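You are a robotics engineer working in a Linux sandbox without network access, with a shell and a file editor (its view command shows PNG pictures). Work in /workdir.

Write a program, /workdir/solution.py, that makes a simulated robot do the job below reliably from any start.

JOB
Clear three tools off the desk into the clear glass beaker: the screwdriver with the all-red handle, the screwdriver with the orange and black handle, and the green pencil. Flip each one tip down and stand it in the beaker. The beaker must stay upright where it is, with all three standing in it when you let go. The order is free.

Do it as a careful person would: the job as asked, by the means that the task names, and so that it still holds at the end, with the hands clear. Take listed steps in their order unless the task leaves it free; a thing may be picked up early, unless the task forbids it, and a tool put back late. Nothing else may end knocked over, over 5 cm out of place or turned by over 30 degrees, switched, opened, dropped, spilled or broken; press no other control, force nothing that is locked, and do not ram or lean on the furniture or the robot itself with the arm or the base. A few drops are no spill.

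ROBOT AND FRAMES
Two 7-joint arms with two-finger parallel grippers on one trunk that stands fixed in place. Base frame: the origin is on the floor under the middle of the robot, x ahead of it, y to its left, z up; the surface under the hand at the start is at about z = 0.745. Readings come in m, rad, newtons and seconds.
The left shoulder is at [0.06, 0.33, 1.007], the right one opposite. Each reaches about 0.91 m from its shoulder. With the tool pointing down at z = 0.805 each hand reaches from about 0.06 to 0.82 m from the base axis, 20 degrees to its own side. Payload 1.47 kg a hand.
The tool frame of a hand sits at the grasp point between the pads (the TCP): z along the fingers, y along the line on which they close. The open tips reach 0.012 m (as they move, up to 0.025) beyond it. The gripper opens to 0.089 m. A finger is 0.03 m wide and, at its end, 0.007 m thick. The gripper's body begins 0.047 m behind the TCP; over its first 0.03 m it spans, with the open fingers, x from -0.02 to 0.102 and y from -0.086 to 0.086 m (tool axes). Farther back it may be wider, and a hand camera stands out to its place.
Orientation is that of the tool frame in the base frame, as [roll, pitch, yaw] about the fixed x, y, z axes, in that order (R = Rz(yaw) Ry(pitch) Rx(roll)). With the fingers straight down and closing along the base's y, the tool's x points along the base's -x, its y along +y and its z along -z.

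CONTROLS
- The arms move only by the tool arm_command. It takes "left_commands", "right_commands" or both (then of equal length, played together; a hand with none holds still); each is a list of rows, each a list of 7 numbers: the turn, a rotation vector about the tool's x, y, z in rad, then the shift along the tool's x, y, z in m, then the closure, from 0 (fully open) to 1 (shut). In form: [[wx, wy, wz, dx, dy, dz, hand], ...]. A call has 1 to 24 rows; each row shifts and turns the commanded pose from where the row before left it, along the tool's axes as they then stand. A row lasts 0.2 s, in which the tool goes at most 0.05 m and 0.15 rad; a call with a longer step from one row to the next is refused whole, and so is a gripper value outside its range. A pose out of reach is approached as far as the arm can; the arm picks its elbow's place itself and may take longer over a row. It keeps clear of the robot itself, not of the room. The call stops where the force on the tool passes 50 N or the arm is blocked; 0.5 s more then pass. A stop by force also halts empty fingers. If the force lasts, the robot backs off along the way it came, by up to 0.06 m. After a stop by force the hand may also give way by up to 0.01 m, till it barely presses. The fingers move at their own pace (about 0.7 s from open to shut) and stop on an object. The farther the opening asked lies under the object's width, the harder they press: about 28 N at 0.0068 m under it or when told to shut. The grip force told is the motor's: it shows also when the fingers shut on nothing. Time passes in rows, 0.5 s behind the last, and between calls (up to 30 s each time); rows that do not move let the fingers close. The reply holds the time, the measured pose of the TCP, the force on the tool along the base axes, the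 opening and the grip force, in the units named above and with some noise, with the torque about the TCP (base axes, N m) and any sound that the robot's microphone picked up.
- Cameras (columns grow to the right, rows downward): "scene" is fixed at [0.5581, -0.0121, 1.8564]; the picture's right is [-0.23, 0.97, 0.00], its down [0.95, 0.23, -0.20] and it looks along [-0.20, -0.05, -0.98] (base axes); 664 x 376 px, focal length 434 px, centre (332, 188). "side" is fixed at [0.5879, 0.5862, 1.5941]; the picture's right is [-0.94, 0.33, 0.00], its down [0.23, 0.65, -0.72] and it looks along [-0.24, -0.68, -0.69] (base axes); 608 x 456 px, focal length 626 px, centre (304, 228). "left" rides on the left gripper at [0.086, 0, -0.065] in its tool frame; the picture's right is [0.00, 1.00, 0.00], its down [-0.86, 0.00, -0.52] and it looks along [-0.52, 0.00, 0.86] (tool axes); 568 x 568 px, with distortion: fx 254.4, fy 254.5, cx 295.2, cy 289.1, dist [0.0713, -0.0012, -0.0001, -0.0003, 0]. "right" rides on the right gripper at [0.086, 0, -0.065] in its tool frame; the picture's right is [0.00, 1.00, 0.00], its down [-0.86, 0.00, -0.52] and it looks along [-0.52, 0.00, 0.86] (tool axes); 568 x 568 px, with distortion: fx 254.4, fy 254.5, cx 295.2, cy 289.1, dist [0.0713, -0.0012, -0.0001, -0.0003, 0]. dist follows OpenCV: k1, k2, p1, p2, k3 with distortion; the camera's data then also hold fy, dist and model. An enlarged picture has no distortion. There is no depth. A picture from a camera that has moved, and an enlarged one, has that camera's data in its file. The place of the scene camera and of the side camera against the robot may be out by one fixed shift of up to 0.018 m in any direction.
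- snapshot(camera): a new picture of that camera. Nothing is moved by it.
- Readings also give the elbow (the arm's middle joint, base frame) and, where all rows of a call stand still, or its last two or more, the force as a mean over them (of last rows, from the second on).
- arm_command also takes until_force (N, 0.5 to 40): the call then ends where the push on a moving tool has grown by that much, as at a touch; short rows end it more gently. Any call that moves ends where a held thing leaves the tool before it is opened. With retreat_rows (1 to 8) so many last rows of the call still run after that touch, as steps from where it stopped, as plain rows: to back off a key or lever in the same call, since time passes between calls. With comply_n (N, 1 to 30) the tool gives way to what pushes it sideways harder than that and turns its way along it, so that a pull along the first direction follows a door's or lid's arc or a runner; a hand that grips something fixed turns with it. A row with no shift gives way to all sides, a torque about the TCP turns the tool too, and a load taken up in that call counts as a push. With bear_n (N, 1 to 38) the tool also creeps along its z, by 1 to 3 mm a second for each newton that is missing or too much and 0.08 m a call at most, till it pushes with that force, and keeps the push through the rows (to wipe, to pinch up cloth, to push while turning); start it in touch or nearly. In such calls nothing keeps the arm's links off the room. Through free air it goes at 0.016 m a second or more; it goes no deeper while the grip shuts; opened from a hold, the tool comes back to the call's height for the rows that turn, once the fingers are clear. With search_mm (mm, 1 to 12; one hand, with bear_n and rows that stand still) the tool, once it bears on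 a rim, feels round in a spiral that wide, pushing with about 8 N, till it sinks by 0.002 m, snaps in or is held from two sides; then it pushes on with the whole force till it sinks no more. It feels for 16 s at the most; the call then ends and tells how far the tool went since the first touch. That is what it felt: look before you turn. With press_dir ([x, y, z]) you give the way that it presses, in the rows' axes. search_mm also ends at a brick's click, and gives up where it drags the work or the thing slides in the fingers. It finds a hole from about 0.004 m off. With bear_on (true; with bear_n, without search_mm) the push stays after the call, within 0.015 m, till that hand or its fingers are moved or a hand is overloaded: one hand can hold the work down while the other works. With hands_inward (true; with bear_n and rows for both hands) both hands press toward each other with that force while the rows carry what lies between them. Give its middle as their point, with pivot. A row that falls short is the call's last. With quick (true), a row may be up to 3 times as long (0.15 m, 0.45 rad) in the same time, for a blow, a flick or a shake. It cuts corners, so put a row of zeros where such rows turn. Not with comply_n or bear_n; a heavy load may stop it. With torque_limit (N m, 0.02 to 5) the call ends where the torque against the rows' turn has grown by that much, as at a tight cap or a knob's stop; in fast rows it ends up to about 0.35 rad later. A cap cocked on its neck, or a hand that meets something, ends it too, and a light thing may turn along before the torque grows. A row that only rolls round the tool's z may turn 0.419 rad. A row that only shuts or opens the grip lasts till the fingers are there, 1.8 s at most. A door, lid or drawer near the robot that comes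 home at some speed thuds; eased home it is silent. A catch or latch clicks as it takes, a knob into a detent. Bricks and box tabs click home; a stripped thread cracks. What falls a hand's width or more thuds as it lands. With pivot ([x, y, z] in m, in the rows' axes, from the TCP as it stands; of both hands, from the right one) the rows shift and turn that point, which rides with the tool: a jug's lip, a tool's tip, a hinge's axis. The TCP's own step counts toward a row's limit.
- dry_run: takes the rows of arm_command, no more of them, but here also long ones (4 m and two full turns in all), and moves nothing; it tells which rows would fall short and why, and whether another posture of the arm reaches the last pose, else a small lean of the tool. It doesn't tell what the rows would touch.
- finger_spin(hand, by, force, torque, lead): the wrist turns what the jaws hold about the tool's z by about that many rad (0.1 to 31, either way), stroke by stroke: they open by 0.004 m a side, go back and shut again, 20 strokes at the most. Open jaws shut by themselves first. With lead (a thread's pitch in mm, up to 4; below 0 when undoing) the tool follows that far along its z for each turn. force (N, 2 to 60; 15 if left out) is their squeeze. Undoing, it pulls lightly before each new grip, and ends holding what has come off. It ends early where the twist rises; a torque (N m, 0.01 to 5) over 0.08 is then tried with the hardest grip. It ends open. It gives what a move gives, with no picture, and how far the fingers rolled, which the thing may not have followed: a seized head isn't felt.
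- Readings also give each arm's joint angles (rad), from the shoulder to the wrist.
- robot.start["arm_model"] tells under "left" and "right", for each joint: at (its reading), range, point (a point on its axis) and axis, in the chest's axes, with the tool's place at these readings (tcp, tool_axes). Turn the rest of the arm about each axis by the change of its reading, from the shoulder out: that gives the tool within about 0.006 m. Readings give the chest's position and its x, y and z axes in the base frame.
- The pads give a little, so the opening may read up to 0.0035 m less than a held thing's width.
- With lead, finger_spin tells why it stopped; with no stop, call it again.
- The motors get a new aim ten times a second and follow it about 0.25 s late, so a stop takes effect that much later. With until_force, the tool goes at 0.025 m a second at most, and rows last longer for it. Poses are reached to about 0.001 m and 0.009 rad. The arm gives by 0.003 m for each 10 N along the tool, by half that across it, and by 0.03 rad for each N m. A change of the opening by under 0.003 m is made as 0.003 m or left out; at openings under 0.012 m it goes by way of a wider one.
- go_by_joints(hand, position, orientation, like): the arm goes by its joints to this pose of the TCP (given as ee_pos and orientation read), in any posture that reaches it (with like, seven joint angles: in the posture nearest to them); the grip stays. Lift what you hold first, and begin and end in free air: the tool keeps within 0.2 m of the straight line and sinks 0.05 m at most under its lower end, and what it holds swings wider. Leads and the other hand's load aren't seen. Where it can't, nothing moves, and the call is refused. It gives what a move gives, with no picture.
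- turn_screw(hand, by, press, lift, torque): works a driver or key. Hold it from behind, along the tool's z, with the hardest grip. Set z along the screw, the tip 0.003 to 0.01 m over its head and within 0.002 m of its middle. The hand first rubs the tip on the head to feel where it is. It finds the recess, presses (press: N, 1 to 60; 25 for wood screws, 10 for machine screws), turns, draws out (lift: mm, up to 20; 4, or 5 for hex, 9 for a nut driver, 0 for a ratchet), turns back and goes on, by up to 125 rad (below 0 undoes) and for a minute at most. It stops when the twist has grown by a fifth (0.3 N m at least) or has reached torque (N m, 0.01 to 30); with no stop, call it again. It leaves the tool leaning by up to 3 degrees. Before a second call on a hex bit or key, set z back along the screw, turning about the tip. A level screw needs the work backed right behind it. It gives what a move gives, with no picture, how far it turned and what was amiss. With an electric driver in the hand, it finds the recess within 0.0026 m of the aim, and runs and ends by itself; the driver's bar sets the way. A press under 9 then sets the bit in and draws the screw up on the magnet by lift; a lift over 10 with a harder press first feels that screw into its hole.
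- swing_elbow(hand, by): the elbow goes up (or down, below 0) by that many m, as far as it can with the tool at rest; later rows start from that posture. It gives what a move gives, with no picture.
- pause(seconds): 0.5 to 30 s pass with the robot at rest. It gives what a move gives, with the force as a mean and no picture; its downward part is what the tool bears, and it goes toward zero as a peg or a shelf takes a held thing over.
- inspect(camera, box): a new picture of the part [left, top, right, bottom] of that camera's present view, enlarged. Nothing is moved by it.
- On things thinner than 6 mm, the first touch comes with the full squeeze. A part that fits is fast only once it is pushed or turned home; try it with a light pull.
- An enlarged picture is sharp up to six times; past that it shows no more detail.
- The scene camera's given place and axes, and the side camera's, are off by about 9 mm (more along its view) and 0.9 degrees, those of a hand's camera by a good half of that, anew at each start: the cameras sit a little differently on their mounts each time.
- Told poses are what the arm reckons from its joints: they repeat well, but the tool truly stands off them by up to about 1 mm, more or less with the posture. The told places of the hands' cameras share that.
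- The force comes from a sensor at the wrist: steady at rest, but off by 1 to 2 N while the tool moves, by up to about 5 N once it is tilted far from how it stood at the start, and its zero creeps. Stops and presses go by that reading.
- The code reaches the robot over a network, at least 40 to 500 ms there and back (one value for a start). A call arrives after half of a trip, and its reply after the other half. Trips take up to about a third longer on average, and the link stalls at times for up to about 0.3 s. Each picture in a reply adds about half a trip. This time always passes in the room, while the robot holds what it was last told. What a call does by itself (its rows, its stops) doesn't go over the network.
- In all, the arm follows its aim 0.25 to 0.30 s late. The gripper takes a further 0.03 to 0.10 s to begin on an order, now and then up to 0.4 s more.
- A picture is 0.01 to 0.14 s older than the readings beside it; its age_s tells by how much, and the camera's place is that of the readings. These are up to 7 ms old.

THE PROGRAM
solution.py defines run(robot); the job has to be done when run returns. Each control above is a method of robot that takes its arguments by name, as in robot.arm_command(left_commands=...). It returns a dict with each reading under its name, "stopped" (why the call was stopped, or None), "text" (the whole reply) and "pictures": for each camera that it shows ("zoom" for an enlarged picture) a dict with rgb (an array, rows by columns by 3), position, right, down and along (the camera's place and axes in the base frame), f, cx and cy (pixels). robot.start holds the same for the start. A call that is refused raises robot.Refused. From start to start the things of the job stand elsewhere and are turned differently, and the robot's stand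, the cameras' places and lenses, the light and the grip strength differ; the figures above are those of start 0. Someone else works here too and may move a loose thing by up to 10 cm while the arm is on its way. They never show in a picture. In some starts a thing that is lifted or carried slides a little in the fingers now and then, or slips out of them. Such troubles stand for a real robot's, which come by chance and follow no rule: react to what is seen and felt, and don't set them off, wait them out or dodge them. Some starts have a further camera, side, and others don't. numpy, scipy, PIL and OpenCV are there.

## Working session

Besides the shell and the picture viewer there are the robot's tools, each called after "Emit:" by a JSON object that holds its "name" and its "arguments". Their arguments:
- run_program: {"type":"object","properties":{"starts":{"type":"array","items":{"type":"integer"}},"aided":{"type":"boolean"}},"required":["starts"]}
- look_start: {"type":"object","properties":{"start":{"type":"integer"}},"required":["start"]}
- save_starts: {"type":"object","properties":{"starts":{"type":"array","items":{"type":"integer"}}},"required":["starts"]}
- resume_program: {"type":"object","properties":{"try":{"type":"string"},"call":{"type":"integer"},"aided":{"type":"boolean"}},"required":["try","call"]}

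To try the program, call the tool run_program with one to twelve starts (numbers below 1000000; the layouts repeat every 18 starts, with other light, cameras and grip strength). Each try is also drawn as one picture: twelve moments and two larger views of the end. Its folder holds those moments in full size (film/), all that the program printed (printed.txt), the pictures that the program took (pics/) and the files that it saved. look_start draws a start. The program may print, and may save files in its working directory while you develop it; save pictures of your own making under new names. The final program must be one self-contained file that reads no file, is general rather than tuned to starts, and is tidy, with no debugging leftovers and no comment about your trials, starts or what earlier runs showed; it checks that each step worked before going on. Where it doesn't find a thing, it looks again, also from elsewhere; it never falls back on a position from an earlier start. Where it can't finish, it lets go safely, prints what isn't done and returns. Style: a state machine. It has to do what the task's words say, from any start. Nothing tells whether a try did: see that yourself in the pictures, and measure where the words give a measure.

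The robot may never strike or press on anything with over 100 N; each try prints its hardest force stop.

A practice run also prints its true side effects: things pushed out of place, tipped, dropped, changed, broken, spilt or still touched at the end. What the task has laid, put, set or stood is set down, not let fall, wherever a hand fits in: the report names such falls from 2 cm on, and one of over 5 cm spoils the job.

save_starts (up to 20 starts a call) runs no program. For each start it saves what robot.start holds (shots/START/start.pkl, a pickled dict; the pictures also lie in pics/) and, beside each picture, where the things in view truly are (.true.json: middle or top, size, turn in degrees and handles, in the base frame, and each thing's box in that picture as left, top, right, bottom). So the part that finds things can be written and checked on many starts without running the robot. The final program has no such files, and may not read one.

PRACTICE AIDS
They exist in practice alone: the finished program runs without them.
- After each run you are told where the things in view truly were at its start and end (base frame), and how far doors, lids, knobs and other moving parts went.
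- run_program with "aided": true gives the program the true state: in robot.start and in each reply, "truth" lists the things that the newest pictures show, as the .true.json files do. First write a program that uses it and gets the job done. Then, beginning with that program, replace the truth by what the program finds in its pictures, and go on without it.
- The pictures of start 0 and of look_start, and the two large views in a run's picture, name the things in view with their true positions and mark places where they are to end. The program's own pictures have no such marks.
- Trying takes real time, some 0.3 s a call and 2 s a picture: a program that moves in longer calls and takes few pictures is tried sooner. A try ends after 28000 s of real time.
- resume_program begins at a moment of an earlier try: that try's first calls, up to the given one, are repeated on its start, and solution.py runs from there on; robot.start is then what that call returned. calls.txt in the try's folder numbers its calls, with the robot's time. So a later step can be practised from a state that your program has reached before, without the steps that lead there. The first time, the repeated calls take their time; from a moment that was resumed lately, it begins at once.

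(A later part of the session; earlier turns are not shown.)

```bash
cd /workdir && cat src/d_camera.py src/e_finding.py
```

```text
# ------------------------------------------------------------------ pictures

TINT_UNIT = 64


def blurred(image, blur):
    return cv2.GaussianBlur(image, (0, 0), blur) if blur else image


def smoothstep(value, low, high):
    return np.clip((value - low) / (high - low), 0, 1)


class Lens:
    """What is learnt about one camera: how it sits on its mount and how it renders the desk's colour."""

    def __init__(self):
        self.offset = np.zeros(6)
        self.wood = np.array([0.24, 0.38, 5.27], np.float32)


class Picture:
    """An image with its camera's data, and the robot's body as it stood at that time."""

    def __init__(self, data, lens, body=NO_BALLS, own=NO_BALLS):
        self.rgb = np.asarray(data["rgb"])[..., :3]
        self.lens, self.body, self.own = lens, body, own
        self.told = Pose(np.array(data["position"], float),
                         Rotation.from_matrix(np.array([data["right"], data["down"], data["along"]]).T).as_matrix())
        self.focal = np.array([data["f"], data.get("fy", data["f"])], float)
        self.centre = np.array([data["cx"], data["cy"]], float) - 0.5
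        self.radial = np.asarray(data["dist"], float)[:2] if "dist" in data else np.zeros(2)
        self.size = np.array(self.rgb.shape[1::-1])
        self.maps = {}

    def camera(self, offset=None):
        offset = self.lens.offset if offset is None else offset
        return Pose(self.told.p + self.told.R @ offset[:3], self.told.R @ Rotation.from_rotvec(offset[3:]).as_matrix())

    def stretch(self, flat):
        square = np.minimum((flat ** 2).sum(-1, keepdims=True), 9)
        return 1 + square * (self.radial[0] + square * self.radial[1])

    def project(self, points):
        camera = self.camera()
        local = (points - camera.p) @ camera.R
        flat = local[..., :2] / np.maximum(local[..., 2:], 1e-4)
        return self.centre + self.focal * flat * self.stretch(flat)

    def rays(self, pixels, offset=None):
        flat = seen = (pixels - self.centre) / self.focal
        for _ in range(6):
            flat = seen / self.stretch(flat)
        camera = self.camera(offset)
        return camera.p, np.concatenate([flat, np.ones_like(flat[..., :1])], -1) @ camera.R.T

    def on_plane(self, pixels, height, offset=None):
        eye, rays = self.rays(pixels, offset)
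        return eye + rays * (height - eye[2]) / np.minimum(rays[..., 2:], -1e-6)

    def inside(self, pixels, border=1):
        return ((pixels >= border) & (pixels <= self.size - 1 - border)).all(-1)

    def sample(self, image, points):
        return look_up(image, self.project(points))

    def sees(self, points, others=NO_BALLS):
        """Which points lie in the picture with nothing known in front of them."""
        return self.inside(self.project(points)) & ~hidden(self.camera().p, points, self.body + self.own + others)

    def uncovered(self):
        """1 where the camera's own hand is not in the way."""
        if "uncovered" not in self.maps:
            grid = np.stack(np.meshgrid(np.arange(2, self.size[0], 4), np.arange(2, self.size[1], 4)), -1)
            eye, rays = self.rays(grid.astype(float))
            covered = hidden(eye, eye + unit(rays), Balls(self.own.centres, self.own.radii + 0.004))
            self.maps["uncovered"] = cv2.resize((~covered).astype(np.float32), tuple(self.size))
        return self.maps["uncovered"]

    def shades(self):
        """Log ratios red to green and green to blue, and the log brightness."""
        if "shades" not in self.maps:
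            red, green, blue = np.moveaxis(np.log(cv2.GaussianBlur(self.rgb.astype(np.float32), (0, 0), 0.6) + 6), 2, 0)
            self.maps["shades"] = red - green, green - blue, np.maximum(red, green)
        return self.maps["shades"]

    def tints(self):
        """The shades as differences from those of the desk."""
        return np.stack(self.shades(), -1) - self.lens.wood

    def wood(self):
        """1 where the picture shows bare wood."""
        if "wood" not in self.maps:
            warm, yellow, light = np.moveaxis(self.tints(), 2, 0)
            wood = (warm > -0.13) & (warm < 0.25) & (yellow > -0.22) & (yellow < 0.42) & (light > -1.3)
            wood = cv2.morphologyEx(wood.astype(np.uint8), cv2.MORPH_OPEN, np.ones((3, 3), np.uint8))
            self.maps["wood"] = wood * self.uncovered()
        return self.maps["wood"]

    def colours(self, blur):
        """How green, red, orange, pink and dark each pixel is, and its tints, as bytes, smoothed by so many pixels."""
        if blur not in self.maps:
            tints = self.tints()
            warm, yellow, light = np.moveaxis(tints, 2, 0)
            cues = np.stack([
                smoothstep(yellow - warm, 0.1, 0.4) * smoothstep(-warm, 0.1, 0.25) * smoothstep(warm, -1.3, -0.95),
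                smoothstep(warm, 0.3, 0.65) * smoothstep(-yellow, -0.2, 0.0),
                smoothstep(warm, 0.06, 0.2) * smoothstep(-warm, -0.8, -0.55) * smoothstep(yellow, -0.25, -0.12)
                * smoothstep(-yellow, -0.6, -0.4),
                smoothstep(warm - yellow, 0.17, 0.32) * smoothstep(warm, -0.1, 0.02) * smoothstep(-warm, -0.6, -0.4),
                smoothstep(-light, 0.35, 0.9) * smoothstep(-warm, -0.15, 0.05)], -1)
            images = 255 * cues, 128 + TINT_UNIT * tints * np.array([1, 1, 0.6], np.float32)
            self.maps[blur] = [np.clip(blurred(image, blur) + 0.5, 0, 255).astype(np.uint8) for image in images]
        return self.maps[blur]


def look_up(image, pixels):
    """The image's values at these pixels (at least two axes of them); zero outside."""
    flat = np.clip(pixels, -10, 1e4).astype(np.float32).reshape(len(pixels), -1, 2)
    values = cv2.remap(image, flat, None, cv2.INTER_LINEAR)
    return values.reshape(pixels.shape[:-1] + image.shape[2:]).astype(np.float32)


def hidden(eye, points, balls):
    """Which points have one of the spheres between them and the eye."""
    rays = points - eye
    length = np.linalg.norm(rays, axis=-1, keepdims=True)
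    centres = balls.centres - eye
    along = (rays / length) @ centres.T
    return ((along > 0) & (along < length) & ((centres ** 2).sum(1) - along ** 2 < balls.radii ** 2)).any(-1)


def plane_grid(low, high, step, height):
    x, y = np.meshgrid(np.arange(low[0], high[0], step), np.arange(low[1], high[1], step), indexing="ij")
    return np.stack([x, y, np.full_like(x, height)], -1)


def grain_map(picture, grid):
    """The wood's grain as seen from straight above, and where the picture shows bare wood."""
    warm, yellow, light = picture.shades()
    wood = ((warm > 0.08) & (warm < 0.6) & (yellow > 0.1) & (light > 4.2) & (light < 5.54)).astype(np.float32)
    valid = picture.sample(wood * picture.uncovered(), grid) > 0.9
    valid &= picture.camera().p[2] - DESK_Z > 0.65 * np.linalg.norm(grid - picture.camera().p, axis=-1)
    grey = picture.sample(np.log(picture.rgb.astype(np.float32).mean(2) + 6), grid)
    weight = valid.astype(np.float32)
    mean = cv2.GaussianBlur(grey * weight, (0, 0), 3) / (cv2.GaussianBlur(weight, (0, 0), 3) + 1e-6)
    return np.clip(cv2.GaussianBlur((grey - mean) * weight, (0, 0), 0.7), -0.08, 0.08), valid


def grain_matches(first, second, reach, half=22):
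    """Patches of one grain map found again in another: place, shift, and a matrix of how sure the shift is."""
    found = []
    both = cv2.blur((first[1] & second[1]).astype(np.float32), (2 * half + 1,) * 2)
    edge = half + reach
    for i in range(edge, both.shape[0] - edge, half):
        for j in range(edge, both.shape[1] - edge, half):
            if both[i, j] < 0.9:
                continue
            match = cv2.matchTemplate(second[0][i - edge:i + edge + 1, j - edge:j + edge + 1],
                                      first[0][i - half:i + half + 1, j - half:j + half + 1], cv2.TM_CCOEFF_NORMED)
            a, b = np.unravel_index(np.argmax(match), match.shape)
            if match[a, b] < 0.55 or min(a, b) == 0 or max(a, b) == 2 * reach:
                continue
            m = match[a - 1:a + 2, b - 1:b + 2].astype(float)
            slope = np.array([m[2, 1] - m[0, 1], m[1, 2] - m[1, 0]]) / 2
            twist = (m[0, 2] + m[2, 0] - m[0, 0] - m[2, 2]) / 4
            curve = np.array([[2 * m[1, 1] - m[0, 1] - m[2, 1], twist], [twist, 2 * m[1, 1] - m[1, 0] - m[1, 2]]])
            if np.linalg.eigvalsh(curve)[0] > 0.004:
                shift = np.array([a, b]) - reach + np.clip(np.linalg.solve(curve, slope), -1, 1)
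                found.append(((i, j), shift, np.linalg.cholesky(curve).T))
    return found


def calibrate(pictures, lenses):
    """Finds the mounts' offsets that make the desk's grain agree between all pictures."""
    step = 0.0013
    grid = plane_grid((0.15, -0.42), (0.62, 0.62), step, DESK_Z)
    spread = np.tile([0.005] * 3 + [0.009] * 3, len(lenses))
    count = 0
    for reach in (22, 8, 4):
        maps = [grain_map(picture, grid) for picture in pictures]
        pairs = []
        for a, first in enumerate(pictures):
            for b, second in enumerate(pictures[:a]):
                found = grain_matches(maps[a], maps[b], reach)
                if found:
                    here = np.array([grid[place] for place, _, _ in found])
                    there = here + step * np.array([[*shift, 0] for _, shift, _ in found])
                    pairs.append((first, first.project(here), second, second.project(there),
                                  np.array([sure for _, _, sure in found])))
        if not pairs:
            break

        def misfits(values):
            offsets = {id(lens): offset for lens, offset in zip(lenses, (values * spread).reshape(-1, 6))}
            parts = [0.5 * values]
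            for first, here, second, there, sure in pairs:
                apart = (first.on_plane(here, DESK_Z, offsets[id(first.lens)])
                         - second.on_plane(there, DESK_Z, offsets[id(second.lens)]))
                parts.append((sure @ apart[:, :2, None]).ravel() / (0.25 * step))
            return np.concatenate(parts)

        values = np.concatenate([lens.offset for lens in lenses]) / spread
        values = least_squares(misfits, values, loss="soft_l1").x
        fit = least_squares(misfits, values, loss="cauchy")
        for lens, offset in zip(lenses, (fit.x * spread).reshape(-1, 6)):
            lens.offset = offset
        count = int((np.abs(fit.fun[len(spread):]) < 1).sum() // 2)
    for lens in lenses:
        shades = [np.stack([picture.sample(shade, grid)[valid] for shade in picture.shades()], 1)
                  for picture, (_, valid) in zip(pictures, maps) if picture.lens is lens]
        if sum(map(len, shades)) > 1000:
            lens.wood = np.median(np.concatenate(shades), 0)
    return count


# ------------------------------------------------------------------ finding the tools

RANDOM = np.random.default_rng(1)


@cache
def probes(kind):
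    """Where to compare a picture just inside and just outside the outlines of the tool's coloured bands.

    Rows of place, side (+-1, or 0 at a band's end), way out along the axis (at an end), colour, weight.
    """
    rows = []
    for number, (start, end, colour) in enumerate(kind.bands):
        count = max(3, round((end - start) / 0.009))
        weight = (0.5 if colour in (DARK, PLAIN) else 1.0) * (2.0 if colour == ORANGE else 1.0)
        for place in start + (np.arange(count) + 0.5) * (end - start) / count:
            rows += [(place, side, 0, colour, weight) for side in (-1, 1)]
            if colour == GREEN:
                rows += [(place, side, 0, PLAIN, 0.3) for side in (-1, 1)]
        for place, way in ((start, -1), (end, 1)):
            inner = any(band[2] == colour and abs(band[(1 - way) // 2] - place) < 0.005
                        for band in kind.bands[:number] + kind.bands[number + 1:])
            if not inner and (colour != PLAIN or place in (0, kind.length)):
                rows.append((place, 0, way, colour, 2.5 * weight))
    place, side, way, colour, weight = np.array(rows).T
    return place, side, way, colour.astype(int), weight / weight.sum()


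def probe_answers(rod, picture, blur):
    """For a stack of places of a tool: how well each probe agrees with the picture (1 at best)."""
    place, side, way, colour, _ = probes(rod.kind)
    radius = rod.kind.radius(place)
    centres, axis = rod.points(place), rod.axis[:, None]
    view = picture.camera().p - centres
    across = np.cross(axis, view[:, :1])
    distance, height = np.linalg.norm(view, axis=-1), np.linalg.norm(across, axis=-1)
    across = across / height[..., None]
    step = (1.3 + 1.2 * blur) * np.maximum(distance / picture.focal[0], 0.0008)
    face = centres + (np.abs(way) * 0.8 * radius)[:, None] * np.cross(across, axis)
    along = (way * step * np.minimum(distance / height, 3))[..., None] * axis
    inner = picture.project(face + (side * np.maximum(radius - step, 0))[..., None] * across - along)
    outer = picture.project(face + (side * (radius + step))[..., None] * across + along)
    cues, tints = picture.colours(blur)
    plain, answers = colour == PLAIN, np.zeros(distance.shape)
    change = look_up(cues, inner[:, ~plain]) - look_up(cues, outer[:, ~plain])
    answers[:, ~plain] = change[:, np.arange(change.shape[1]), colour[~plain]] / 255
    if plain.any():
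        change = look_up(tints, inner[:, plain]) - look_up(tints, outer[:, plain])
        answers[:, plain] = np.tanh(np.linalg.norm(change, axis=-1) / (0.35 * TINT_UNIT))
    return answers * (picture.inside(inner) & picture.inside(outer))


def likeness(rod, pictures, blur=0):
    return sum(probe_answers(rod, picture, blur) @ probes(rod.kind)[4] for picture in pictures)


def evidence(rod, pictures, others=NO_BALLS):
    """For each picture: the share of the tool that should be in sight, and how well its colours are borne out."""
    place, _, _, colour, weight = probes(rod.kind)
    weight = weight * (colour < PINK) / weight[colour < PINK].sum()
    shares, marks = [], []
    for picture in pictures:
        seen = weight * picture.sees(rod.points(place), others)
        shares.append(seen.sum())
        marks.append(probe_answers(rod[None], picture, 0)[0] @ seen / max(seen.sum(), 0.3))
    return np.array(shares), np.array(marks)


def quality(rod, pictures, others=NO_BALLS):
    """Near 0 where the tool is not; over GOOD where the better half of the pictures show it there."""
    shares, marks = evidence(rod, pictures, others)
    marks = np.sort(marks[shares > 0.25])
    return float(marks[len(marks) // 2:].mean()) if len(marks) else 0.0


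GOOD = 0.4


def climb(score, size, blurs, count=140):
    """Maximises score(trials, blur) from a unit normal spread by the cross-entropy method."""
    mean, spread = np.zeros(size), np.eye(size)
    for blur in blurs:
        trials = mean + RANDOM.standard_normal((count, size)) @ np.linalg.cholesky(spread).T
        trials[0] = mean
        best = trials[np.argsort(-score(trials, blur))[:count // 8]]
        spread = 0.25 * spread + 0.75 * (best - mean).T @ (best - mean) / len(best) + 1e-6 * np.eye(size)
        mean = best.mean(0)
    return mean


def fit_rod(guess, pictures, pivot, shifts, tilts, penalty=lambda rod: 0):
    """Moves the guess onto the tool in the pictures; shifts and tilts are rows of likely errors about the pivot."""
    shifts, tilts = np.array(shifts), np.array(tilts)

    def moved(values):
        axis = unit(guess.axis + values[..., 3:] @ tilts)
        return Rod(guess.kind, guess.tip + pivot * (guess.axis - axis) + values[..., :3] @ shifts, axis)

    def score(trials, blur):
        return likeness(moved(trials), pictures, blur) - penalty(moved(trials)) - 0.006 * (trials ** 2).sum(1)

    return moved(climb(score, 5, (3, 3, 3, 1.5, 1.5, 1.5, 0, 0, 0, 0, 0, 0)))


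def fit_lying(guess, pictures, doubt=0.005):
    side = unit(np.cross(UP, guess.axis))
    level = lying(guess.kind, guess.grip(), np.arctan2(guess.axis[1], guess.axis[0]))
    return fit_rod(level, pictures, guess.kind.grips[0] - 0.03,
                   [2 * doubt * level.axis, doubt * side, 0.001 * UP], [12 * doubt * side, 0.015 * UP])


def search_lying(kind, pictures):
    """Looks all over the pictures for the tool lying on the desk."""
    start, end, colour = kind.bands[0]
    yaws = np.arange(0, 2 * np.pi, np.pi / 30)
    guesses = []
    for picture in pictures:
        cue = picture.colours(1.5)[0][..., colour] / 255 * picture.uncovered()
        labels = cv2.connectedComponents((cue > 0.3).astype(np.uint8))[1]
        sizes = np.bincount(labels.ravel())
        seeds = []
        for label in np.argsort(-sizes[1:])[:25] + 1:
            pixels = np.argwhere(labels == label)[:, ::-1].astype(float)
            places = picture.on_plane(pixels, DESK_Z + kind.height)
            if len(pixels) >= 12 and within_reach(places.mean(0)):
                seeds += [places.mean(0), *places[RANDOM.integers(len(places), size=3)]]
        if seeds:
            grips = np.array(seeds)[:, None] + (kind.grips[0] - (start + end) / 2) * heading(yaws)
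            trials = lying(kind, grips.reshape(-1, 3), np.tile(yaws, len(seeds)))
            guesses += [trials[i] for i in np.argsort(-likeness(trials, [picture], 3))[:12]]
    guesses.sort(key=lambda rod: -likeness(rod[None], pictures, 3)[0])
    distinct = []
    for guess in guesses:
        if len(distinct) < 4 and all(guess.distance_to(other) > 0.03 for other in distinct):
            distinct.append(guess)
    if not distinct:
        return None
    rod = max((fit_lying(guess, pictures, 0.008) for guess in distinct), key=lambda rod: likeness(rod[None], pictures))
    middle = rod.tip + (start + end) / 2 * rod.axis
    reverse = Rod(kind, middle + (start + end) / 2 * rod.axis, -rod.axis)
    rod = max((fit_lying(guess, pictures, 0.003) for guess in (rod, reverse)),
              key=lambda rod: likeness(rod[None], pictures))
    return rod if quality(rod, pictures) > GOOD else None


def fit_held(guess, pose, pictures):
    """Finds where the tool now sits in the fingers; the guess and the result are in the tool frame."""
    rod, sideways = guess.at(pose), pose.R[:, 1]
    pivot, outward = -guess.tip @ guess.axis, np.cross(rod.axis, sideways)
    fits = [fit_rod(rod, pictures, pivot, [slide * rod.axis, 0.003 * outward, 0.001 * sideways],
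                    [swing * outward, 0.015 * sideways])
            for slide, swing in ((0.004, 0.04), (0.02, 0.3))]
    return max(fits, key=lambda fit: likeness(fit[None], pictures) + 0.02 * (fit is fits[0])).seen_from(pose)


def search_standing(kind, beaker, pictures, guess=None):
    """The best match among the ways in which the tool can stand tip down in the beaker."""
    def spots(height):
        reach = BEAKER_INSIDE * np.sqrt(RANDOM.random((2500, 1)))
        return beaker + height * UP + reach * heading(RANDOM.uniform(0, 2 * np.pi, 2500))

    def unrest(rod):
        """0 for a tool that has its tip on the floor and leans on the rim."""
        place = (RIM_Z - rod.tip[:, 2:]) / rod.axis[:, 2:]
        out = np.linalg.norm((rod.tip + place * rod.axis - beaker)[:, :2], axis=1) + kind.radius(place[:, 0])
        misses = np.array([out - BEAKER_INSIDE, rod.tip[:, 2] - FLOOR_Z]) / 0.002
        return 0.05 * np.log1p(misses ** 2).sum(0)

    tips = spots(0)
    trials = Rod(kind, tips, unit(spots(RIM_Z - FLOOR_Z) - tips))
    guesses = [trials[i] for i in np.argsort(unrest(trials) - likeness(trials, pictures, 3))[:2]] + ([guess] if guess else [])
    fits = [fit_rod(rod, pictures, 0.1, np.diag([0.003, 0.003, 0.002]), 0.05 * np.eye(3)[:2], unrest)
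            for rod in guesses]
    return max(fits, key=lambda rod: likeness(rod[None], pictures) - unrest(rod[None]))


def stands_in(rod, beaker):
    """Whether the tip is down on the beaker's floor and the tool leaves it through the rim."""
    ends = rod.points([0, (RIM_Z - rod.tip[2]) / max(rod.axis[2], 0.1)])
    return (np.linalg.norm(ends[:, :2] - beaker[:2], axis=1).max() < BEAKER_RADIUS + 0.003
            and abs(rod.tip[2] - FLOOR_Z) < 0.02)


def within_reach(place):
    return 0.1 < place[0] < 0.9 and abs(place[1]) < 0.7


# ------------------------------------------------------------------ finding the beaker

RIM_ANGLES = np.arange(0, 2 * np.pi, np.pi / 24)
RIM_RADIUS = 0.0342


def rim_points(centres, radius=RIM_RADIUS):
    return (centres * [1, 1, 0] + RIM_Z * UP)[..., None, :] + radius * heading(RIM_ANGLES)


def rim_answers(centres, picture, blur):
    """How much of a thin dark line the picture shows at each point of the rim, for a stack of beaker places."""
    if ("rim", blur) not in picture.maps:
        picture.maps["rim", blur] = blurred(picture.shades()[2], blur)
    light = picture.maps["rim", blur]
    ring = picture.project(rim_points(centres))
    tangent = unit(np.roll(ring, 1, -2) - np.roll(ring, -1, -2))
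    step = (2.0 + 1.5 * blur) * tangent[..., ::-1] * [1, -1]
    dip = np.minimum(look_up(light, ring + step), look_up(light, ring - step)) - look_up(light, ring)
    coloured = look_up(picture.colours(0)[0], ring)[..., RED] / 255
    return np.tanh(np.maximum(dip, 0) * (1 + blur) / 0.15) * (1 - coloured) * picture.inside(ring, 4)


def fit_beaker(guess, pictures, doubt=0.002):
    def moved(values):
        return guess + doubt * values @ np.eye(3)[:2]

    return moved(climb(lambda trials, blur: sum(rim_answers(moved(trials), picture, blur).mean(-1)
                                                for picture in pictures), 2, (1.5, 1.5, 0, 0, 0, 0), 80))


def beaker_quality(centre, pictures, others=NO_BALLS):
    marks = []
    for picture in pictures:
        seen = picture.sees(rim_points(centre), others)
        if seen.mean() > 0.3:
            marks.append(rim_answers(centre[None], picture, 0)[0][seen].sum() / max(seen.sum(), 0.6 * len(seen)))
    return float(np.sort(marks)[len(marks) // 2:].mean()) if marks else 0.0


def search_beaker(pictures, low=(0.14, -0.5), high=(0.7, 0.5)):
    """Looks for the ring of the rim at its known height."""
    step = 0.0012
    grid = plane_grid(low, high, step, RIM_Z)
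    away = np.hypot(*np.mgrid[-40:41, -40:41]) * step - RIM_RADIUS
    ring, flanks = np.exp(-(away / 0.0014) ** 2), np.exp(-((np.abs(away) - 0.006) / 0.003) ** 2)
    kernel = (ring / ring.sum() - flanks / flanks.sum()).astype(np.float32)
    votes = 0
    for picture in pictures:
        lines = cv2.morphologyEx(picture.shades()[2], cv2.MORPH_BLACKHAT, np.ones((5, 5), np.uint8))
        lines = np.tanh(lines / 0.2) * picture.uncovered() * (1 - picture.colours(0)[0][..., RED] / np.float32(255))
        votes = votes + np.maximum(cv2.filter2D(picture.sample(lines, grid), -1, kernel), 0) ** 1.5
    found = []
    for _ in range(4):
        i, j = np.unravel_index(np.argmax(votes), votes.shape)
        found.append(fit_beaker(grid[i, j] * [1, 1, 0] + FLOOR_Z * UP, pictures))
        votes[max(i - 8, 0):i + 9, max(j - 8, 0):j + 9] = 0
    centre = max(found, key=lambda centre: beaker_quality(centre, pictures))
    return centre if beaker_quality(centre, pictures) > GOOD else None
```

```bash
cd /workdir && cat src/f_room.py src/h_planner.py
```

```text
# ------------------------------------------------------------------ what stands in the way

BENCH_X = 0.46          # the desk is bare up to here; beyond, it is crowded
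CLUTTER_Z = 0.935       # nothing on it is taller
TRAVEL_Z = 0.975        # on long moves the arms and their loads stay above this
POLE = np.array([-0.1, 0.0])


class Clutter:
    """An upper bound of what stands on the crowded part of the desk: all that no picture has shown to be free."""
    STEP = 0.005
    LOW = np.array([0.36, -0.75, DESK_Z + 0.005])
    SHAPE = np.array([140, 300, 64])

    def __init__(self):
        self.levels = int((CLUTTER_Z - self.LOW[2]) / self.STEP) + 1
        cells = np.indices((*self.SHAPE[:2], self.levels), np.float32)
        self.cells = (self.LOW + self.STEP * np.moveaxis(cells, 0, -1)).astype(np.float32)
        self.taken = self.cells[..., 0] > BENCH_X
        self.measure()

    def carve(self, pictures, rods):
        """Frees all that lies on a line of sight to bare wood, and the places of the tools lying there."""
        for picture in pictures:
            for taken, cells in zip(self.taken, self.cells):
                taken &= picture.sample(picture.wood(), cells) < 0.9
        for rod in rods:
            balls = rod.balls(0.004)
            footprint = Balls(self.cells[:, :, :1] * [1, 1, 0], np.zeros(1))
            self.taken[footprint.gap_to(Balls(balls.centres * [1, 1, 0], balls.radii)) < 0.007, :12] = False
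        self.measure()

    def measure(self):
        pieces = ndimage.label(self.taken, np.ones((3, 3, 3)))[0]
        real = np.bincount(pieces.ravel()) > 400
        real[pieces[..., 0]] = True
        solid = np.zeros(self.SHAPE, bool)
        solid[..., :self.levels] = np.logical_or.accumulate((self.taken & real[pieces])[..., ::-1], 2)[..., ::-1]
        self.distance = (self.STEP * ndimage.distance_transform_edt(~solid)).astype(np.float32)

    def gap(self, balls):
        cells = np.moveaxis((balls.centres - self.LOW) / self.STEP, -1, 0)
        distance = ndimage.map_coordinates(self.distance, cells, order=1, mode="nearest")
        return (distance - balls.radii).min(-1)


class Room:
    """All that is known to stand on the desk."""

    def __init__(self):
        self.clutter = Clutter()
        self.pictures = []      # those of the latest survey
        self.beaker = None
        self.lying, self.standing = {}, {}

    def place_beaker(self, centre):
        """Takes the beaker, with all that stands in it, to be at this place now."""
        self.standing = {kind: Rod(kind, rod.tip + centre - self.beaker, rod.axis)
                         for kind, rod in self.standing.items()}
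        self.beaker = centre

    def bare(self, points):
        """Which points of the desk's plane the survey has shown as bare wood."""
        return np.any([picture.sample(picture.wood(), points) > 0.5 for picture in self.pictures], 0)

    def tools(self, without=None):
        rods = [*self.lying.values(), *self.standing.values()]
        return sum((rod.balls() for rod in rods if rod.kind is not without), NO_BALLS)

    def glass_gap(self, balls):
        if self.beaker is None:
            return np.ones(balls.centres.shape[:-2])
        out = np.linalg.norm(balls.centres[..., :2] - self.beaker[:2], axis=-1)
        beside = np.maximum(np.maximum(out - BEAKER_RADIUS, BEAKER_INSIDE - out), 0)
        return (np.hypot(beside, np.maximum(balls.centres[..., 2] - RIM_Z, 0)) - balls.radii).min(-1)

    def gap(self, balls, without=None):
        """How far each placement of the spheres keeps from all that stands on the desk."""
        return np.minimum.reduce([self.clutter.gap(balls), self.glass_gap(balls), balls.gap_to(self.tools(without))])


def lowest(balls):
    return (balls.centres[..., 2] - balls.radii).min(-1)


# ------------------------------------------------------------------ planning

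RIM_ROOM = 0.005        # a tool should pass the glass at this distance
RELEASE_PLAY = 0.012    # the fingers open by this much to let it go
MOVING_COST = 7         # of laying a tool down elsewhere and taking it anew
LEAN_TOWARDS = {PENCIL: 0.0, RED_DRIVER: -2.0, ORANGE_DRIVER: 2.0}


def shortfall(gap, wanted):
    """0 where the gap is as wide as wanted, 1 where it has shrunk to nothing."""
    return np.maximum(1 - gap / wanted, 0) ** 2


def densely(poses, shift=0.015):
    return [poses[0]] + [pose for a, b in zip(poses, poses[1:]) for pose in a.steps_to(b, shift, 0.08)]


def camera_pose(eye, target, top):
    """The hand's pose that puts its camera at the eye, looking at the target."""
    R = frame(target - eye, np.cross(target - eye, top)) @ CAMERA_AXES_IN_HAND.T
    return Pose(eye - R @ CAMERA_IN_HAND, R)


@dataclass
class Grasp:
    """A way to take a lying tool: fingers tilted towards its tip, so that the hand is above it once it hangs."""
    tilt: float
    roll: float
    place: float
    opening: float
    camera: int = 1     # 1 with the camera on the side of the tool's tip, -1 on the other

    def depth(self, rod):
        """How far past the tool's axis the fingers get before they would touch the desk."""
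        floor = DESK_Z + rod.kind.width / 20 + (self.opening / 2 + 0.007) * abs(np.sin(self.roll))
        return (DESK_Z + rod.kind.height - floor) / np.cos(self.roll)

    def pose(self, rod, back=0.0):
        """The hand's pose with the finger tips just clear of the desk, or so far back from there."""
        level = unit(rod.axis * [1, 1, 0])
        down = -UP * np.cos(self.roll) + np.cross(level, UP) * np.sin(self.roll)
        R = frame(down * np.cos(self.tilt) - level * np.sin(self.tilt), -self.camera * level)
        centre = (rod.tip + self.place * rod.axis) * [1, 1, 0] + (DESK_Z + rod.kind.height) * UP
        tips = centre + (self.depth(rod) - 0.015 * abs(np.sin(self.tilt)) - back) * down
        return Pose(tips - finger_reach(max(rod.kind.width, 0.018)) * R[:, 2], R)

    def hover(self, rod):
        back = self.pose(rod, 0.13)
        return back.shifted(UP * (TRAVEL_Z + 0.04 - back.p[2]))

    def path(self, rod):
        return [self.hover(rod), self.pose(rod, 0.13), self.pose(rod)]


@dataclass
class Insertion:
    """The hand's poses on the way into the beaker and out again."""
    ready: Pose
    entry: Pose
    seated: Pose
    back: Pose
    clear: Pose

    def __getitem__(self, index):
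        return Insertion(*(pose[index] for pose in self.poses()))

    def poses(self):
        return [self.ready, self.entry, self.seated, self.back, self.clear]


def insertions(choice, held, beaker):
    """Hand poses for rows of choices.

    A choice holds the way that the tool leans, its tip's place behind and beside the floor's centre, the hand's spin
    about the tool, the tip's offset as it enters, and how far short of leaning on the rim the tool is let go.
    """
    azimuth, behind, beside, spin, offset, slack = choice.T
    out, across, depth = heading(azimuth), heading(azimuth + np.pi / 2), RIM_Z - FLOOR_Z
    tip = beaker - behind[:, None] * out + beside[:, None] * across
    lean = np.zeros(len(choice))
    for _ in range(3):
        ring = BEAKER_INSIDE - slack - held.kind.radius(depth / np.cos(lean) + 0.003) / np.cos(lean)
        lean = np.arctan((behind + np.sqrt(np.maximum(ring ** 2 - beside ** 2, 0))) / depth)
    axis = heading(azimuth, lean)
    R = frame(axis, heading(spin)) @ frame(held.axis, np.array([0.0, 1.0, 0.0])).T
    entry = beaker + offset[:, None] * out + beside[:, None] * across + (depth + 0.015) * UP
    ready = entry + axis * (TRAVEL_Z + 0.012 - entry[:, 2:]) / axis[:, 2:]
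    seated = Pose(tip - R @ held.tip, R)
    back = seated.shifted(-0.07 * R[:, :, 2])
    clear = back.shifted(np.maximum(TRAVEL_Z + 0.012 - lowest(hand_balls(FULL_GAP).at(back)), 0)[:, None] * UP)
    return Insertion(Pose(ready - R @ held.tip, R), Pose(entry - R @ held.tip, R), seated, back, clear)


def swept(balls, start, end, count):
    """The spheres at so many places between two stacks of poses of like orientation."""
    return Balls(balls.at(start).centres + np.linspace(0, 1, count)[:, None, None, None] * (end.p - start.p)[:, None],
                 balls.radii)


class Planner:
    """Finds poses, postures and ways that keep clear of the room and of the robot itself."""

    def __init__(self, rig, room):
        self.rig, self.room = rig, room

    # ---- postures and long moves

    def self_gap(self, hand, joints, shape, neighbour):
        """For rows of joint angles: the arm's spheres, and their distance from the rest of the robot.

        Of the distance from the other arm and from the pole, a part is held back as a margin.
        """
        arm = self.rig.arms[hand]
        tool, links = arm.links(joints)
        head = shape.at(tool)
        whole = head + links
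        pole = (np.linalg.norm(whole.centres[..., :2] - POLE, axis=-1) - 0.045 - whole.radii).min(-1)
        upper = np.linalg.norm(head.centres[:, :, None] - links.centres[:, None, -5:], axis=-1)
        upper = (upper - head.radii[:, None] - links.radii[-5:]).min((1, 2))
        column = (head + links[:WRIST_BALLS]).gap_to(arm.column())
        return whole, np.minimum.reduce([whole.gap_to(neighbour) - 0.04, pole - 0.015, upper, column])

    def travel_gap(self, hand, joints, shape, neighbour):
        """Above 0 where the arm is high enough and far enough from the rest of the robot for a long move."""
        whole, gap = self.self_gap(hand, joints, shape, neighbour)
        low = whole.centres[..., 2] - whole.radii
        low[:, len(shape.radii):] += 0.02
        low[:, -3:] = np.inf
        return np.minimum(gap - 0.012, low.min(-1) - TRAVEL_Z)

    def posture(self, hand, poses, shape, neighbour, origin=None):
        """Cost and joint angles of the best posture at the first pose from which the arm gets through the others."""
        arm = self.rig.arms[hand]
        joints = arm.postures(poses[0])
        if len(joints):
            joints = joints[self.travel_gap(hand, joints, shape, neighbour) > 0]
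        if not len(joints):
            return np.inf, None
        origin = self.rig.joints(hand) if origin is None else origin
        cost = arm.awkwardness(joints) + 0.1 * np.abs(joints - origin).sum(1)
        if len(poses) > 1:
            few = np.argsort(cost)[:48:2]
            joints, cost = joints[few], cost[few] / 2 + self.passage(hand, joints[few], poses, neighbour)
        return cost.min(), joints[np.argmin(cost)]

    def passage(self, hand, joints, poses, neighbour, least_gap=0.003, least_turn=0.18):
        """What it costs each posture to follow the poses in straight lines; infinite where it can't."""
        arm = self.rig.arms[hand]
        track, fine = arm.follow(joints, densely(poses, 0.025))
        flat = track.reshape(-1, 7)
        whole, gap = self.self_gap(hand, flat, hand_balls(0.04)[-3:], neighbour)
        gap = np.minimum.reduce([gap, self.room.gap(whole) - 0.008, self.room.gap(whole[3:]) - 0.025,
                                 lowest(whole) - DESK_Z - 0.03]).reshape(track.shape[:2]).min(1)
        cost = arm.awkwardness(flat).reshape(track.shape[:2]).max(1) / 2 + 3 * shortfall(gap, 0.03)
        return np.where(fine & (gap > least_gap) & (arm.room_left(track).min(1) > least_turn), cost, np.inf)

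    def route(self, hand, goal, detour):
        """Joint angles to pass on the way to the goal, with the joints turning evenly from one to the next."""
        arm, start = self.rig.arms[hand], self.rig.joints(hand)
        shape, neighbour = self.rig.shape(hand), self.rig.body(other(hand))
        allowed = min(0, *self.travel_gap(hand, np.array([start, goal]), shape, neighbour)) - 0.004

        def free(a, b):
            joints = np.linspace(a, b, int(np.abs(a - b).max() / 0.06) + 2)
            return self.travel_gap(hand, joints, shape, neighbour).min() > allowed

        def extended(tree, via):
            nearest = sorted(tree, key=lambda way: np.abs(way[-1] - via).sum())[:2]
            return next((way + [via] for way in nearest if free(way[-1], via)), None)

        if not detour and free(start, goal):
            return self.legs(hand, start, goal)
        trees, found = ([[start]], [[goal]]), []
        for attempt in range(900):
            via = start + RANDOM.uniform(0.2, 0.8) * (goal - start) + RANDOM.normal(0, 0.1 + attempt / 900, 7)
            via = np.clip(via, arm.low + 0.25, arm.high - 0.25)
            if self.travel_gap(hand, via[None], shape, neighbour)[0] > 0:
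                ways = [extended(tree, via) for tree in trees]
                if all(ways):
                    found.append(ways[0] + ways[1][-2::-1])
                else:
                    for tree, way in zip(trees, ways):
                        tree += [way] if way else []
            if len(found) > 5 or (found and attempt > 150):
                break
        if not found:
            raise Trouble(f"there is no free way for the {hand} arm")
        way = min(found, key=lambda way: np.linalg.norm(np.diff(way, axis=0), axis=1).sum())
        return [leg for a, b in zip(way, way[1:]) for leg in self.legs(hand, a, b)]

    def legs(self, hand, start, end):
        """Cuts a move by the joints into parts in which the tool keeps near the straight line."""
        places = self.rig.arms[hand].forward(np.linspace(start, end, 13))[0].p
        stray = np.linalg.norm(places - np.linspace(places[0], places[-1], 13), axis=1).max()
        if stray < 0.12 and places[:, 2].min() > min(places[0, 2], places[-1, 2]) - 0.03:
            return [end]
        return self.legs(hand, start, (start + end) / 2) + self.legs(hand, (start + end) / 2, end)

    def escapes(self, hand):
        """Ways that take the hand from wherever it is up to the height for long moves, safest first."""
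        pose, shape, load = self.rig.pose(hand), self.rig.shape(hand), self.rig.load[hand]
        firsts = [0.0 * UP, -0.04 * pose.R[:, 2], -0.07 * pose.R[:, 2], 0.05 * (UP - pose.R[:, 2]),
                  *(0.04 * heading(np.arange(0, 2 * np.pi, np.pi / 4), 1.1))]
        if load is not None and load.at(pose).axis[2] > 0.5:
            firsts += [0.12 * load.at(pose).axis, 0.06 * (load.at(pose).axis + UP)]
        ways = [(np.linalg.norm(first), [pose.shifted(first)]) for first in firsts]
        options = []
        for detour, way in ways + [(0.1, [pose, *self.rig.trail[hand][::-1]])]:
            top = way[-1].shifted(UP * max(TRAVEL_Z + 0.012 - lowest(shape.at(way[-1])), 0))
            tightness = shortfall(self.room.gap(shape.at(stacked(densely([pose, *way, top], 0.003)))), 0.02)
            options.append((tightness.sum() / 50 + 2 * tightness.max() + detour, [*way, top]))
        return [way for _, way in sorted(options, key=lambda option: option[0])]

    # ---- taking a tool

    def grasp_gap(self, grasp, rod):
        poses = stacked(densely(grasp.path(rod)[1:], 0.01))
        balls = hand_balls(grasp.opening).at(poses)
        return min(self.room.gap(balls, rod.kind).min(), lowest(balls[FINGER_BALLS:]).min() - DESK_Z + 0.01)

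    def grasps(self, rod, anywhere, variety):
        """Cost and grasp for all the ways that leave the hand room, best first, shuffled by so much variety.

        With anywhere, also those that only serve to move the tool to a better place.
        """
        kind = rod.kind
        rolls = [0] if kind is PENCIL else [0, 4, -4] + [8, -8, 12, -12] * anywhere
        if anywhere:
            tilts, places, cameras = [0, 10, -10, 20, -20, 30, -30], kind.holds, [1, -1]
        else:
            tilts, places, cameras = [20, 15, 25, 10, 30] if kind is PENCIL else [30, 25, 35, 20, 15], kind.grips, [1]
        options = []
        for tilt, roll, place, play, camera in product(tilts, rolls, places, (0.024, 0.014, 0.009), cameras):
            grasp = Grasp(np.radians(tilt), np.radians(roll), place, kind.width + play, camera)
            gap = self.grasp_gap(grasp, rod)
            if gap > 0.003:
                cost = (8 * shortfall(gap, 0.022) + 0.035 * abs(tilt - tilts[0]) + 0.025 * roll ** 2
                        + 15 * abs(place - places[0]) + 3 * shortfall(play, 0.024))
                options.append((cost + variety * RANDOM.random(), grasp))
        return sorted(options, key=lambda option: option[0])

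    def pick(self, hand, rod, grasps):
        """Cost, grasp and hovering posture for this hand; the cost is infinite if it can't."""
        best, tried, neighbour = (np.inf, None, None), set(), self.rig.arms[other(hand)].column()
        for cost, grasp in grasps:
            attitude = grasp.tilt, np.sign(grasp.roll), grasp.camera, round(grasp.place / 0.04)
            if cost < best[0] - 1 and attitude not in tried:
                tried.add(attitude)
                effort, joints = self.posture(hand, grasp.path(rod), hand_balls(grasp.opening), neighbour)
                best = min(best, (cost + effort, grasp, joints), key=lambda option: option[0])
        return best

    def approach(self, rod, variety):
        """The easiest hand, grasp and hovering posture for the tool, and whether it has to be moved first; or None."""
        options = []
        for anywhere in (False, True):
            grasps = self.grasps(rod, anywhere, variety)
            for hand in HANDS:
                cost, grasp, joints = self.pick(hand, rod, grasps)
                if np.isfinite(cost) and anywhere:
                    cost += MOVING_COST
                elif np.isfinite(cost):
                    held, neighbour = rod.seen_from(grasp.pose(rod)), self.rig.arms[other(hand)].column()
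                    cost += min(self.insertion(hand, held, joints, neighbour)[0], 20)
                options.append((cost, hand, grasp, joints, anywhere))
            best = min(options, key=lambda option: option[0])
            if best[0] < MOVING_COST + 1:
                break
        return best[1:] if np.isfinite(best[0]) else None

    def lay_down(self, hand):
        """Hovering posture and hand pose to lay the load down on bare desk, where it is easy to take again."""
        held, shape = self.rig.load[hand], self.rig.shape(hand)
        kind = held.kind
        regrasp = Grasp(np.radians(25), 0.0, kind.grips[0], kind.width + 0.024)
        here, options = held.at(self.rig.pose(hand)), []
        for x, y, yaw in RANDOM.uniform((0.24, -0.25, -np.pi), (BENCH_X - 0.05, 0.4, np.pi), (600, 3)):
            rod = lying(kind, np.array([x, y, 0]), yaw)
            ground = (rod.points(np.linspace(-0.03, kind.length + 0.03, 9))
                      + np.array([-0.05, 0.05])[:, None, None] * heading(yaw + np.pi / 2))
            if ground[..., 0].max() < BENCH_X + 0.03 and self.room.bare(ground).all():
                R = max((frame(rod.axis, side * heading(yaw + np.pi / 2)) @ frame(held.axis, np.eye(3)[1]).T
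                         for side in (-1, 1)), key=lambda R: -R[2, 2])
                pose = Pose(rod.tip - R @ held.tip, R)
                gap = min(self.room.gap(shape.at(pose)), self.room.gap(hand_balls(FULL_GAP).at(regrasp.pose(rod))))
                if gap > 0.01:
                    options.append((6 * shortfall(gap, 0.06) + 2 * rod.distance_to(here), pose, rod))
        best = np.inf, None, None
        for cost, pose, rod in sorted(options, key=lambda option: option[0])[:40]:
            if cost < best[0] - 1:
                hover = pose.shifted(UP * (TRAVEL_Z + 0.012 - lowest(shape.at(pose))))
                effort, joints = self.posture(hand, [hover, pose], shape, self.rig.body(other(hand)))
                again = min(self.pick(taker, rod, [(0, regrasp)])[0] for taker in HANDS)
                best = min(best, (cost + effort + min(again, 8), joints, pose), key=lambda option: option[0])
        if not np.isfinite(best[0]):
            raise Trouble(f"there is no free place to lay the {kind.name} down")
        return best[1:]

    # ---- standing a tool in the beaker

    def insertion_costs(self, choice, held, steps):
        """Cost of each row of choices, judged at so many places along the way; infinite where it is too tight."""
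        kind, room = held.kind, self.room
        way = insertions(choice, held, room.beaker)
        standing = sum((rod.balls(0.005) for rod in room.standing.values()), NO_BALLS)
        rod = swept(held.balls(0.005), way.seated, way.entry, 2 * steps - 1)
        glass, neighbours = room.glass_gap(rod).min(0), rod.gap_to(standing).min(0)
        hand = hand_balls(kind.width + RELEASE_PLAY)
        around = np.minimum.reduce([room.gap(swept(hand, way.seated, end, steps), kind).min(0)
                                    for end in (way.entry, way.back)[:steps]])
        around = np.minimum(around, lowest(hand.at(way.seated)) - DESK_Z - 0.01)
        azimuth, behind, beside, _, _, slack = choice.T
        wall, later = BEAKER_INSIDE - np.hypot(behind, beside), len(KINDS) - 1 - len(room.standing)
        cost = (12 * shortfall(glass, RIM_ROOM) + 5 * shortfall(neighbours, 0.009) + 6 * shortfall(around, 0.022)
                + 1.5 * later * wrap(azimuth - LEAN_TOWARDS[kind]) ** 2 + 40 * slack
                + ((behind - 0.015) / 0.015) ** 2 + ((beside - 0.007) / 0.012) ** 2 + 12 * shortfall(wall, 0.013))
        return np.where((glass > 0.002) & (wall > 0.006) & (neighbours > 0.0) & (around > 0.003), cost, np.inf)

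    def insertion(self, hand, held, origin, neighbour):
        """Cost, choice (see insertions) and posture at the ready pose; the cost is infinite if there is none."""
        choice = RANDOM.uniform((-np.pi, 0.0, -0.016, -np.pi, -0.008, 0.004),
                                (np.pi, 0.023, 0.016, np.pi, 0.016, 0.008), (10000, 6))
        fingers = insertions(choice, held, self.room.beaker).seated.R[:, :, 2]
        choice = choice[(fingers[:, 1] * side_of(hand) < 0.3) & (fingers[:, 2] < 0.1)]
        choice = choice[np.argsort(self.insertion_costs(choice, held, 1))[:400]]
        costs, ways = self.insertion_costs(choice, held, 6), insertions(choice, held, self.room.beaker)
        arm, shape = self.rig.arms[hand], hand_balls(held.kind.width) + held.balls()
        ease = np.full(len(choice), np.inf)
        for i in np.flatnonzero(np.isfinite(costs)):
            ease[i] = np.min(arm.awkwardness(arm.postures(ways.seated[i])), initial=np.inf)
        best = np.inf, None, None
        for rank, i in enumerate(np.argsort(costs + ease)[:40]):
            if np.isfinite(costs[i] + ease[i]) and (rank < 8 or not np.isfinite(best[0])):
                effort, joints = self.posture(hand, ways[i].poses(), shape, neighbour, origin)
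                best = min(best, (costs[i] + effort, choice[i], joints), key=lambda option: option[0])
        return best

    def adjusted(self, hand, choice):
        """The best choice near the given one for things as they stand now, or None."""
        held, joints, neighbour = self.rig.load[hand], self.rig.joints(hand), self.rig.body(other(hand))
        for spread in (1, 3, 0.3):
            steps = RANDOM.standard_normal((400, 6)) * RANDOM.random((400, 1)) * spread
            steps[0] = 0
            trials, change = choice + steps * [0.12, 0.004, 0.004, 0.12, 0.005, 0.002], (steps ** 2).sum(1)
            trials[:, 1:3] = np.clip(trials[:, 1:3], (0.0, -0.017), (0.025, 0.017))
            costs = self.insertion_costs(trials, held, 6) + 0.02 * change
            ways, best = insertions(trials, held, self.room.beaker), (np.inf, None)
            for i in np.union1d(np.argsort(costs)[:10], np.argsort(costs + 100 * change)[:3]):
                if np.isfinite(costs[i]):
                    poses = [self.rig.pose(hand), ways.seated[i], ways.back[i]]
                    effort = self.passage(hand, joints[None], poses, neighbour, least_gap=-0.008, least_turn=0.04)
                    best = min(best, (costs[i] + effort[0], trials[i]), key=lambda option: option[0])
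            if np.isfinite(best[0]):
                break
        return best[1]

    # ---- looking

    def station(self, hand, eye, target, tops):
        """The best posture for looking from the eye at the target, with one of the tops up in the picture."""
        shape, neighbour = self.rig.shape(hand), self.rig.body(other(hand))
        return min((self.posture(hand, [camera_pose(eye, target, top)], shape, neighbour) for top in tops),
                   key=lambda option: option[0])[1]

    def lookout(self, hand, way):
        """A posture from which this hand sees the rim and the other hand's load, out of that hand's way.

        It looks from the side of the fingers, since the load can swing between them, and has wood behind the rim.
        """
        carrier, beaker = other(hand), self.room.beaker
        arm, held = self.rig.arms[carrier], self.rig.load[carrier]
        track = arm.follow(self.rig.joints(carrier)[None], densely(way.poses(), 0.04))[0][0][::2]
        tools, links = arm.links(track)
        moving = hand_balls(0.05).at(tools) + links
        busy = (Balls(moving.centres.reshape(-1, 3), np.tile(moving.radii, len(track)))
                + held.balls().at(way.ready) + self.rig.body(carrier))
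        standing, places = self.room.tools(), np.linspace(0, held.kind.length, 10)
        rim = rim_points(beaker)[::2]
        scenes = [(rim, standing + self.rig.shape(carrier).at(way.entry), 3.0),
                  (held.at(way.ready).points(places), hand_balls(held.kind.width).at(way.ready), 2.0),
                  (held.at(way.entry).points(places), standing + hand_balls(held.kind.width).at(way.entry), 2.0)]
        shape, own, options = self.rig.shape(hand), in_view(self.rig.gap(hand)), []
        for azimuth, lean, distance, spin in RANDOM.uniform((-np.pi, 0.35, 0.28, -np.pi), (np.pi, 1.0, 0.42, np.pi),
                                                            (2500, 4)):
            eye = beaker + 0.1 * UP + distance * heading(azimuth, lean)
            pose = camera_pose(eye, beaker + 0.15 * UP, heading(spin))
            if lowest(shape.at(pose)) > TRAVEL_Z and shape.at(pose).gap_to(busy) > 0.06:
                sideways = abs(unit(eye - beaker - 0.17 * UP) @ way.entry.R[:, 1])
                backdrop = self.room.bare(eye + (rim[None] - eye) * (eye[2] - DESK_Z) / (eye[2] - RIM_Z)).mean()
                cost = abs(lean - 0.6) + 6 * distance + 8 * shortfall(sideways, 0.75) + 6 * shortfall(backdrop, 1)
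                for points, screens, weight in scenes:
                    local = (points - eye) @ pose.R @ CAMERA_AXES_IN_HAND
                    framed = np.abs(local[:, :2]).max(1) < 0.95 * local[:, 2]
                    cost += weight * (1 - np.mean(framed & ~hidden(eye, points, screens + own.at(pose))))
                options.append((cost, pose))
        best = np.inf, None
        for cost, pose in sorted(options, key=lambda option: option[0]):
            if cost < best[0] - 0.2:
                effort, joints = self.posture(hand, [pose], shape, busy)
                best = min(best, (cost + effort / 3, joints), key=lambda option: option[0])
        return best[1]
```

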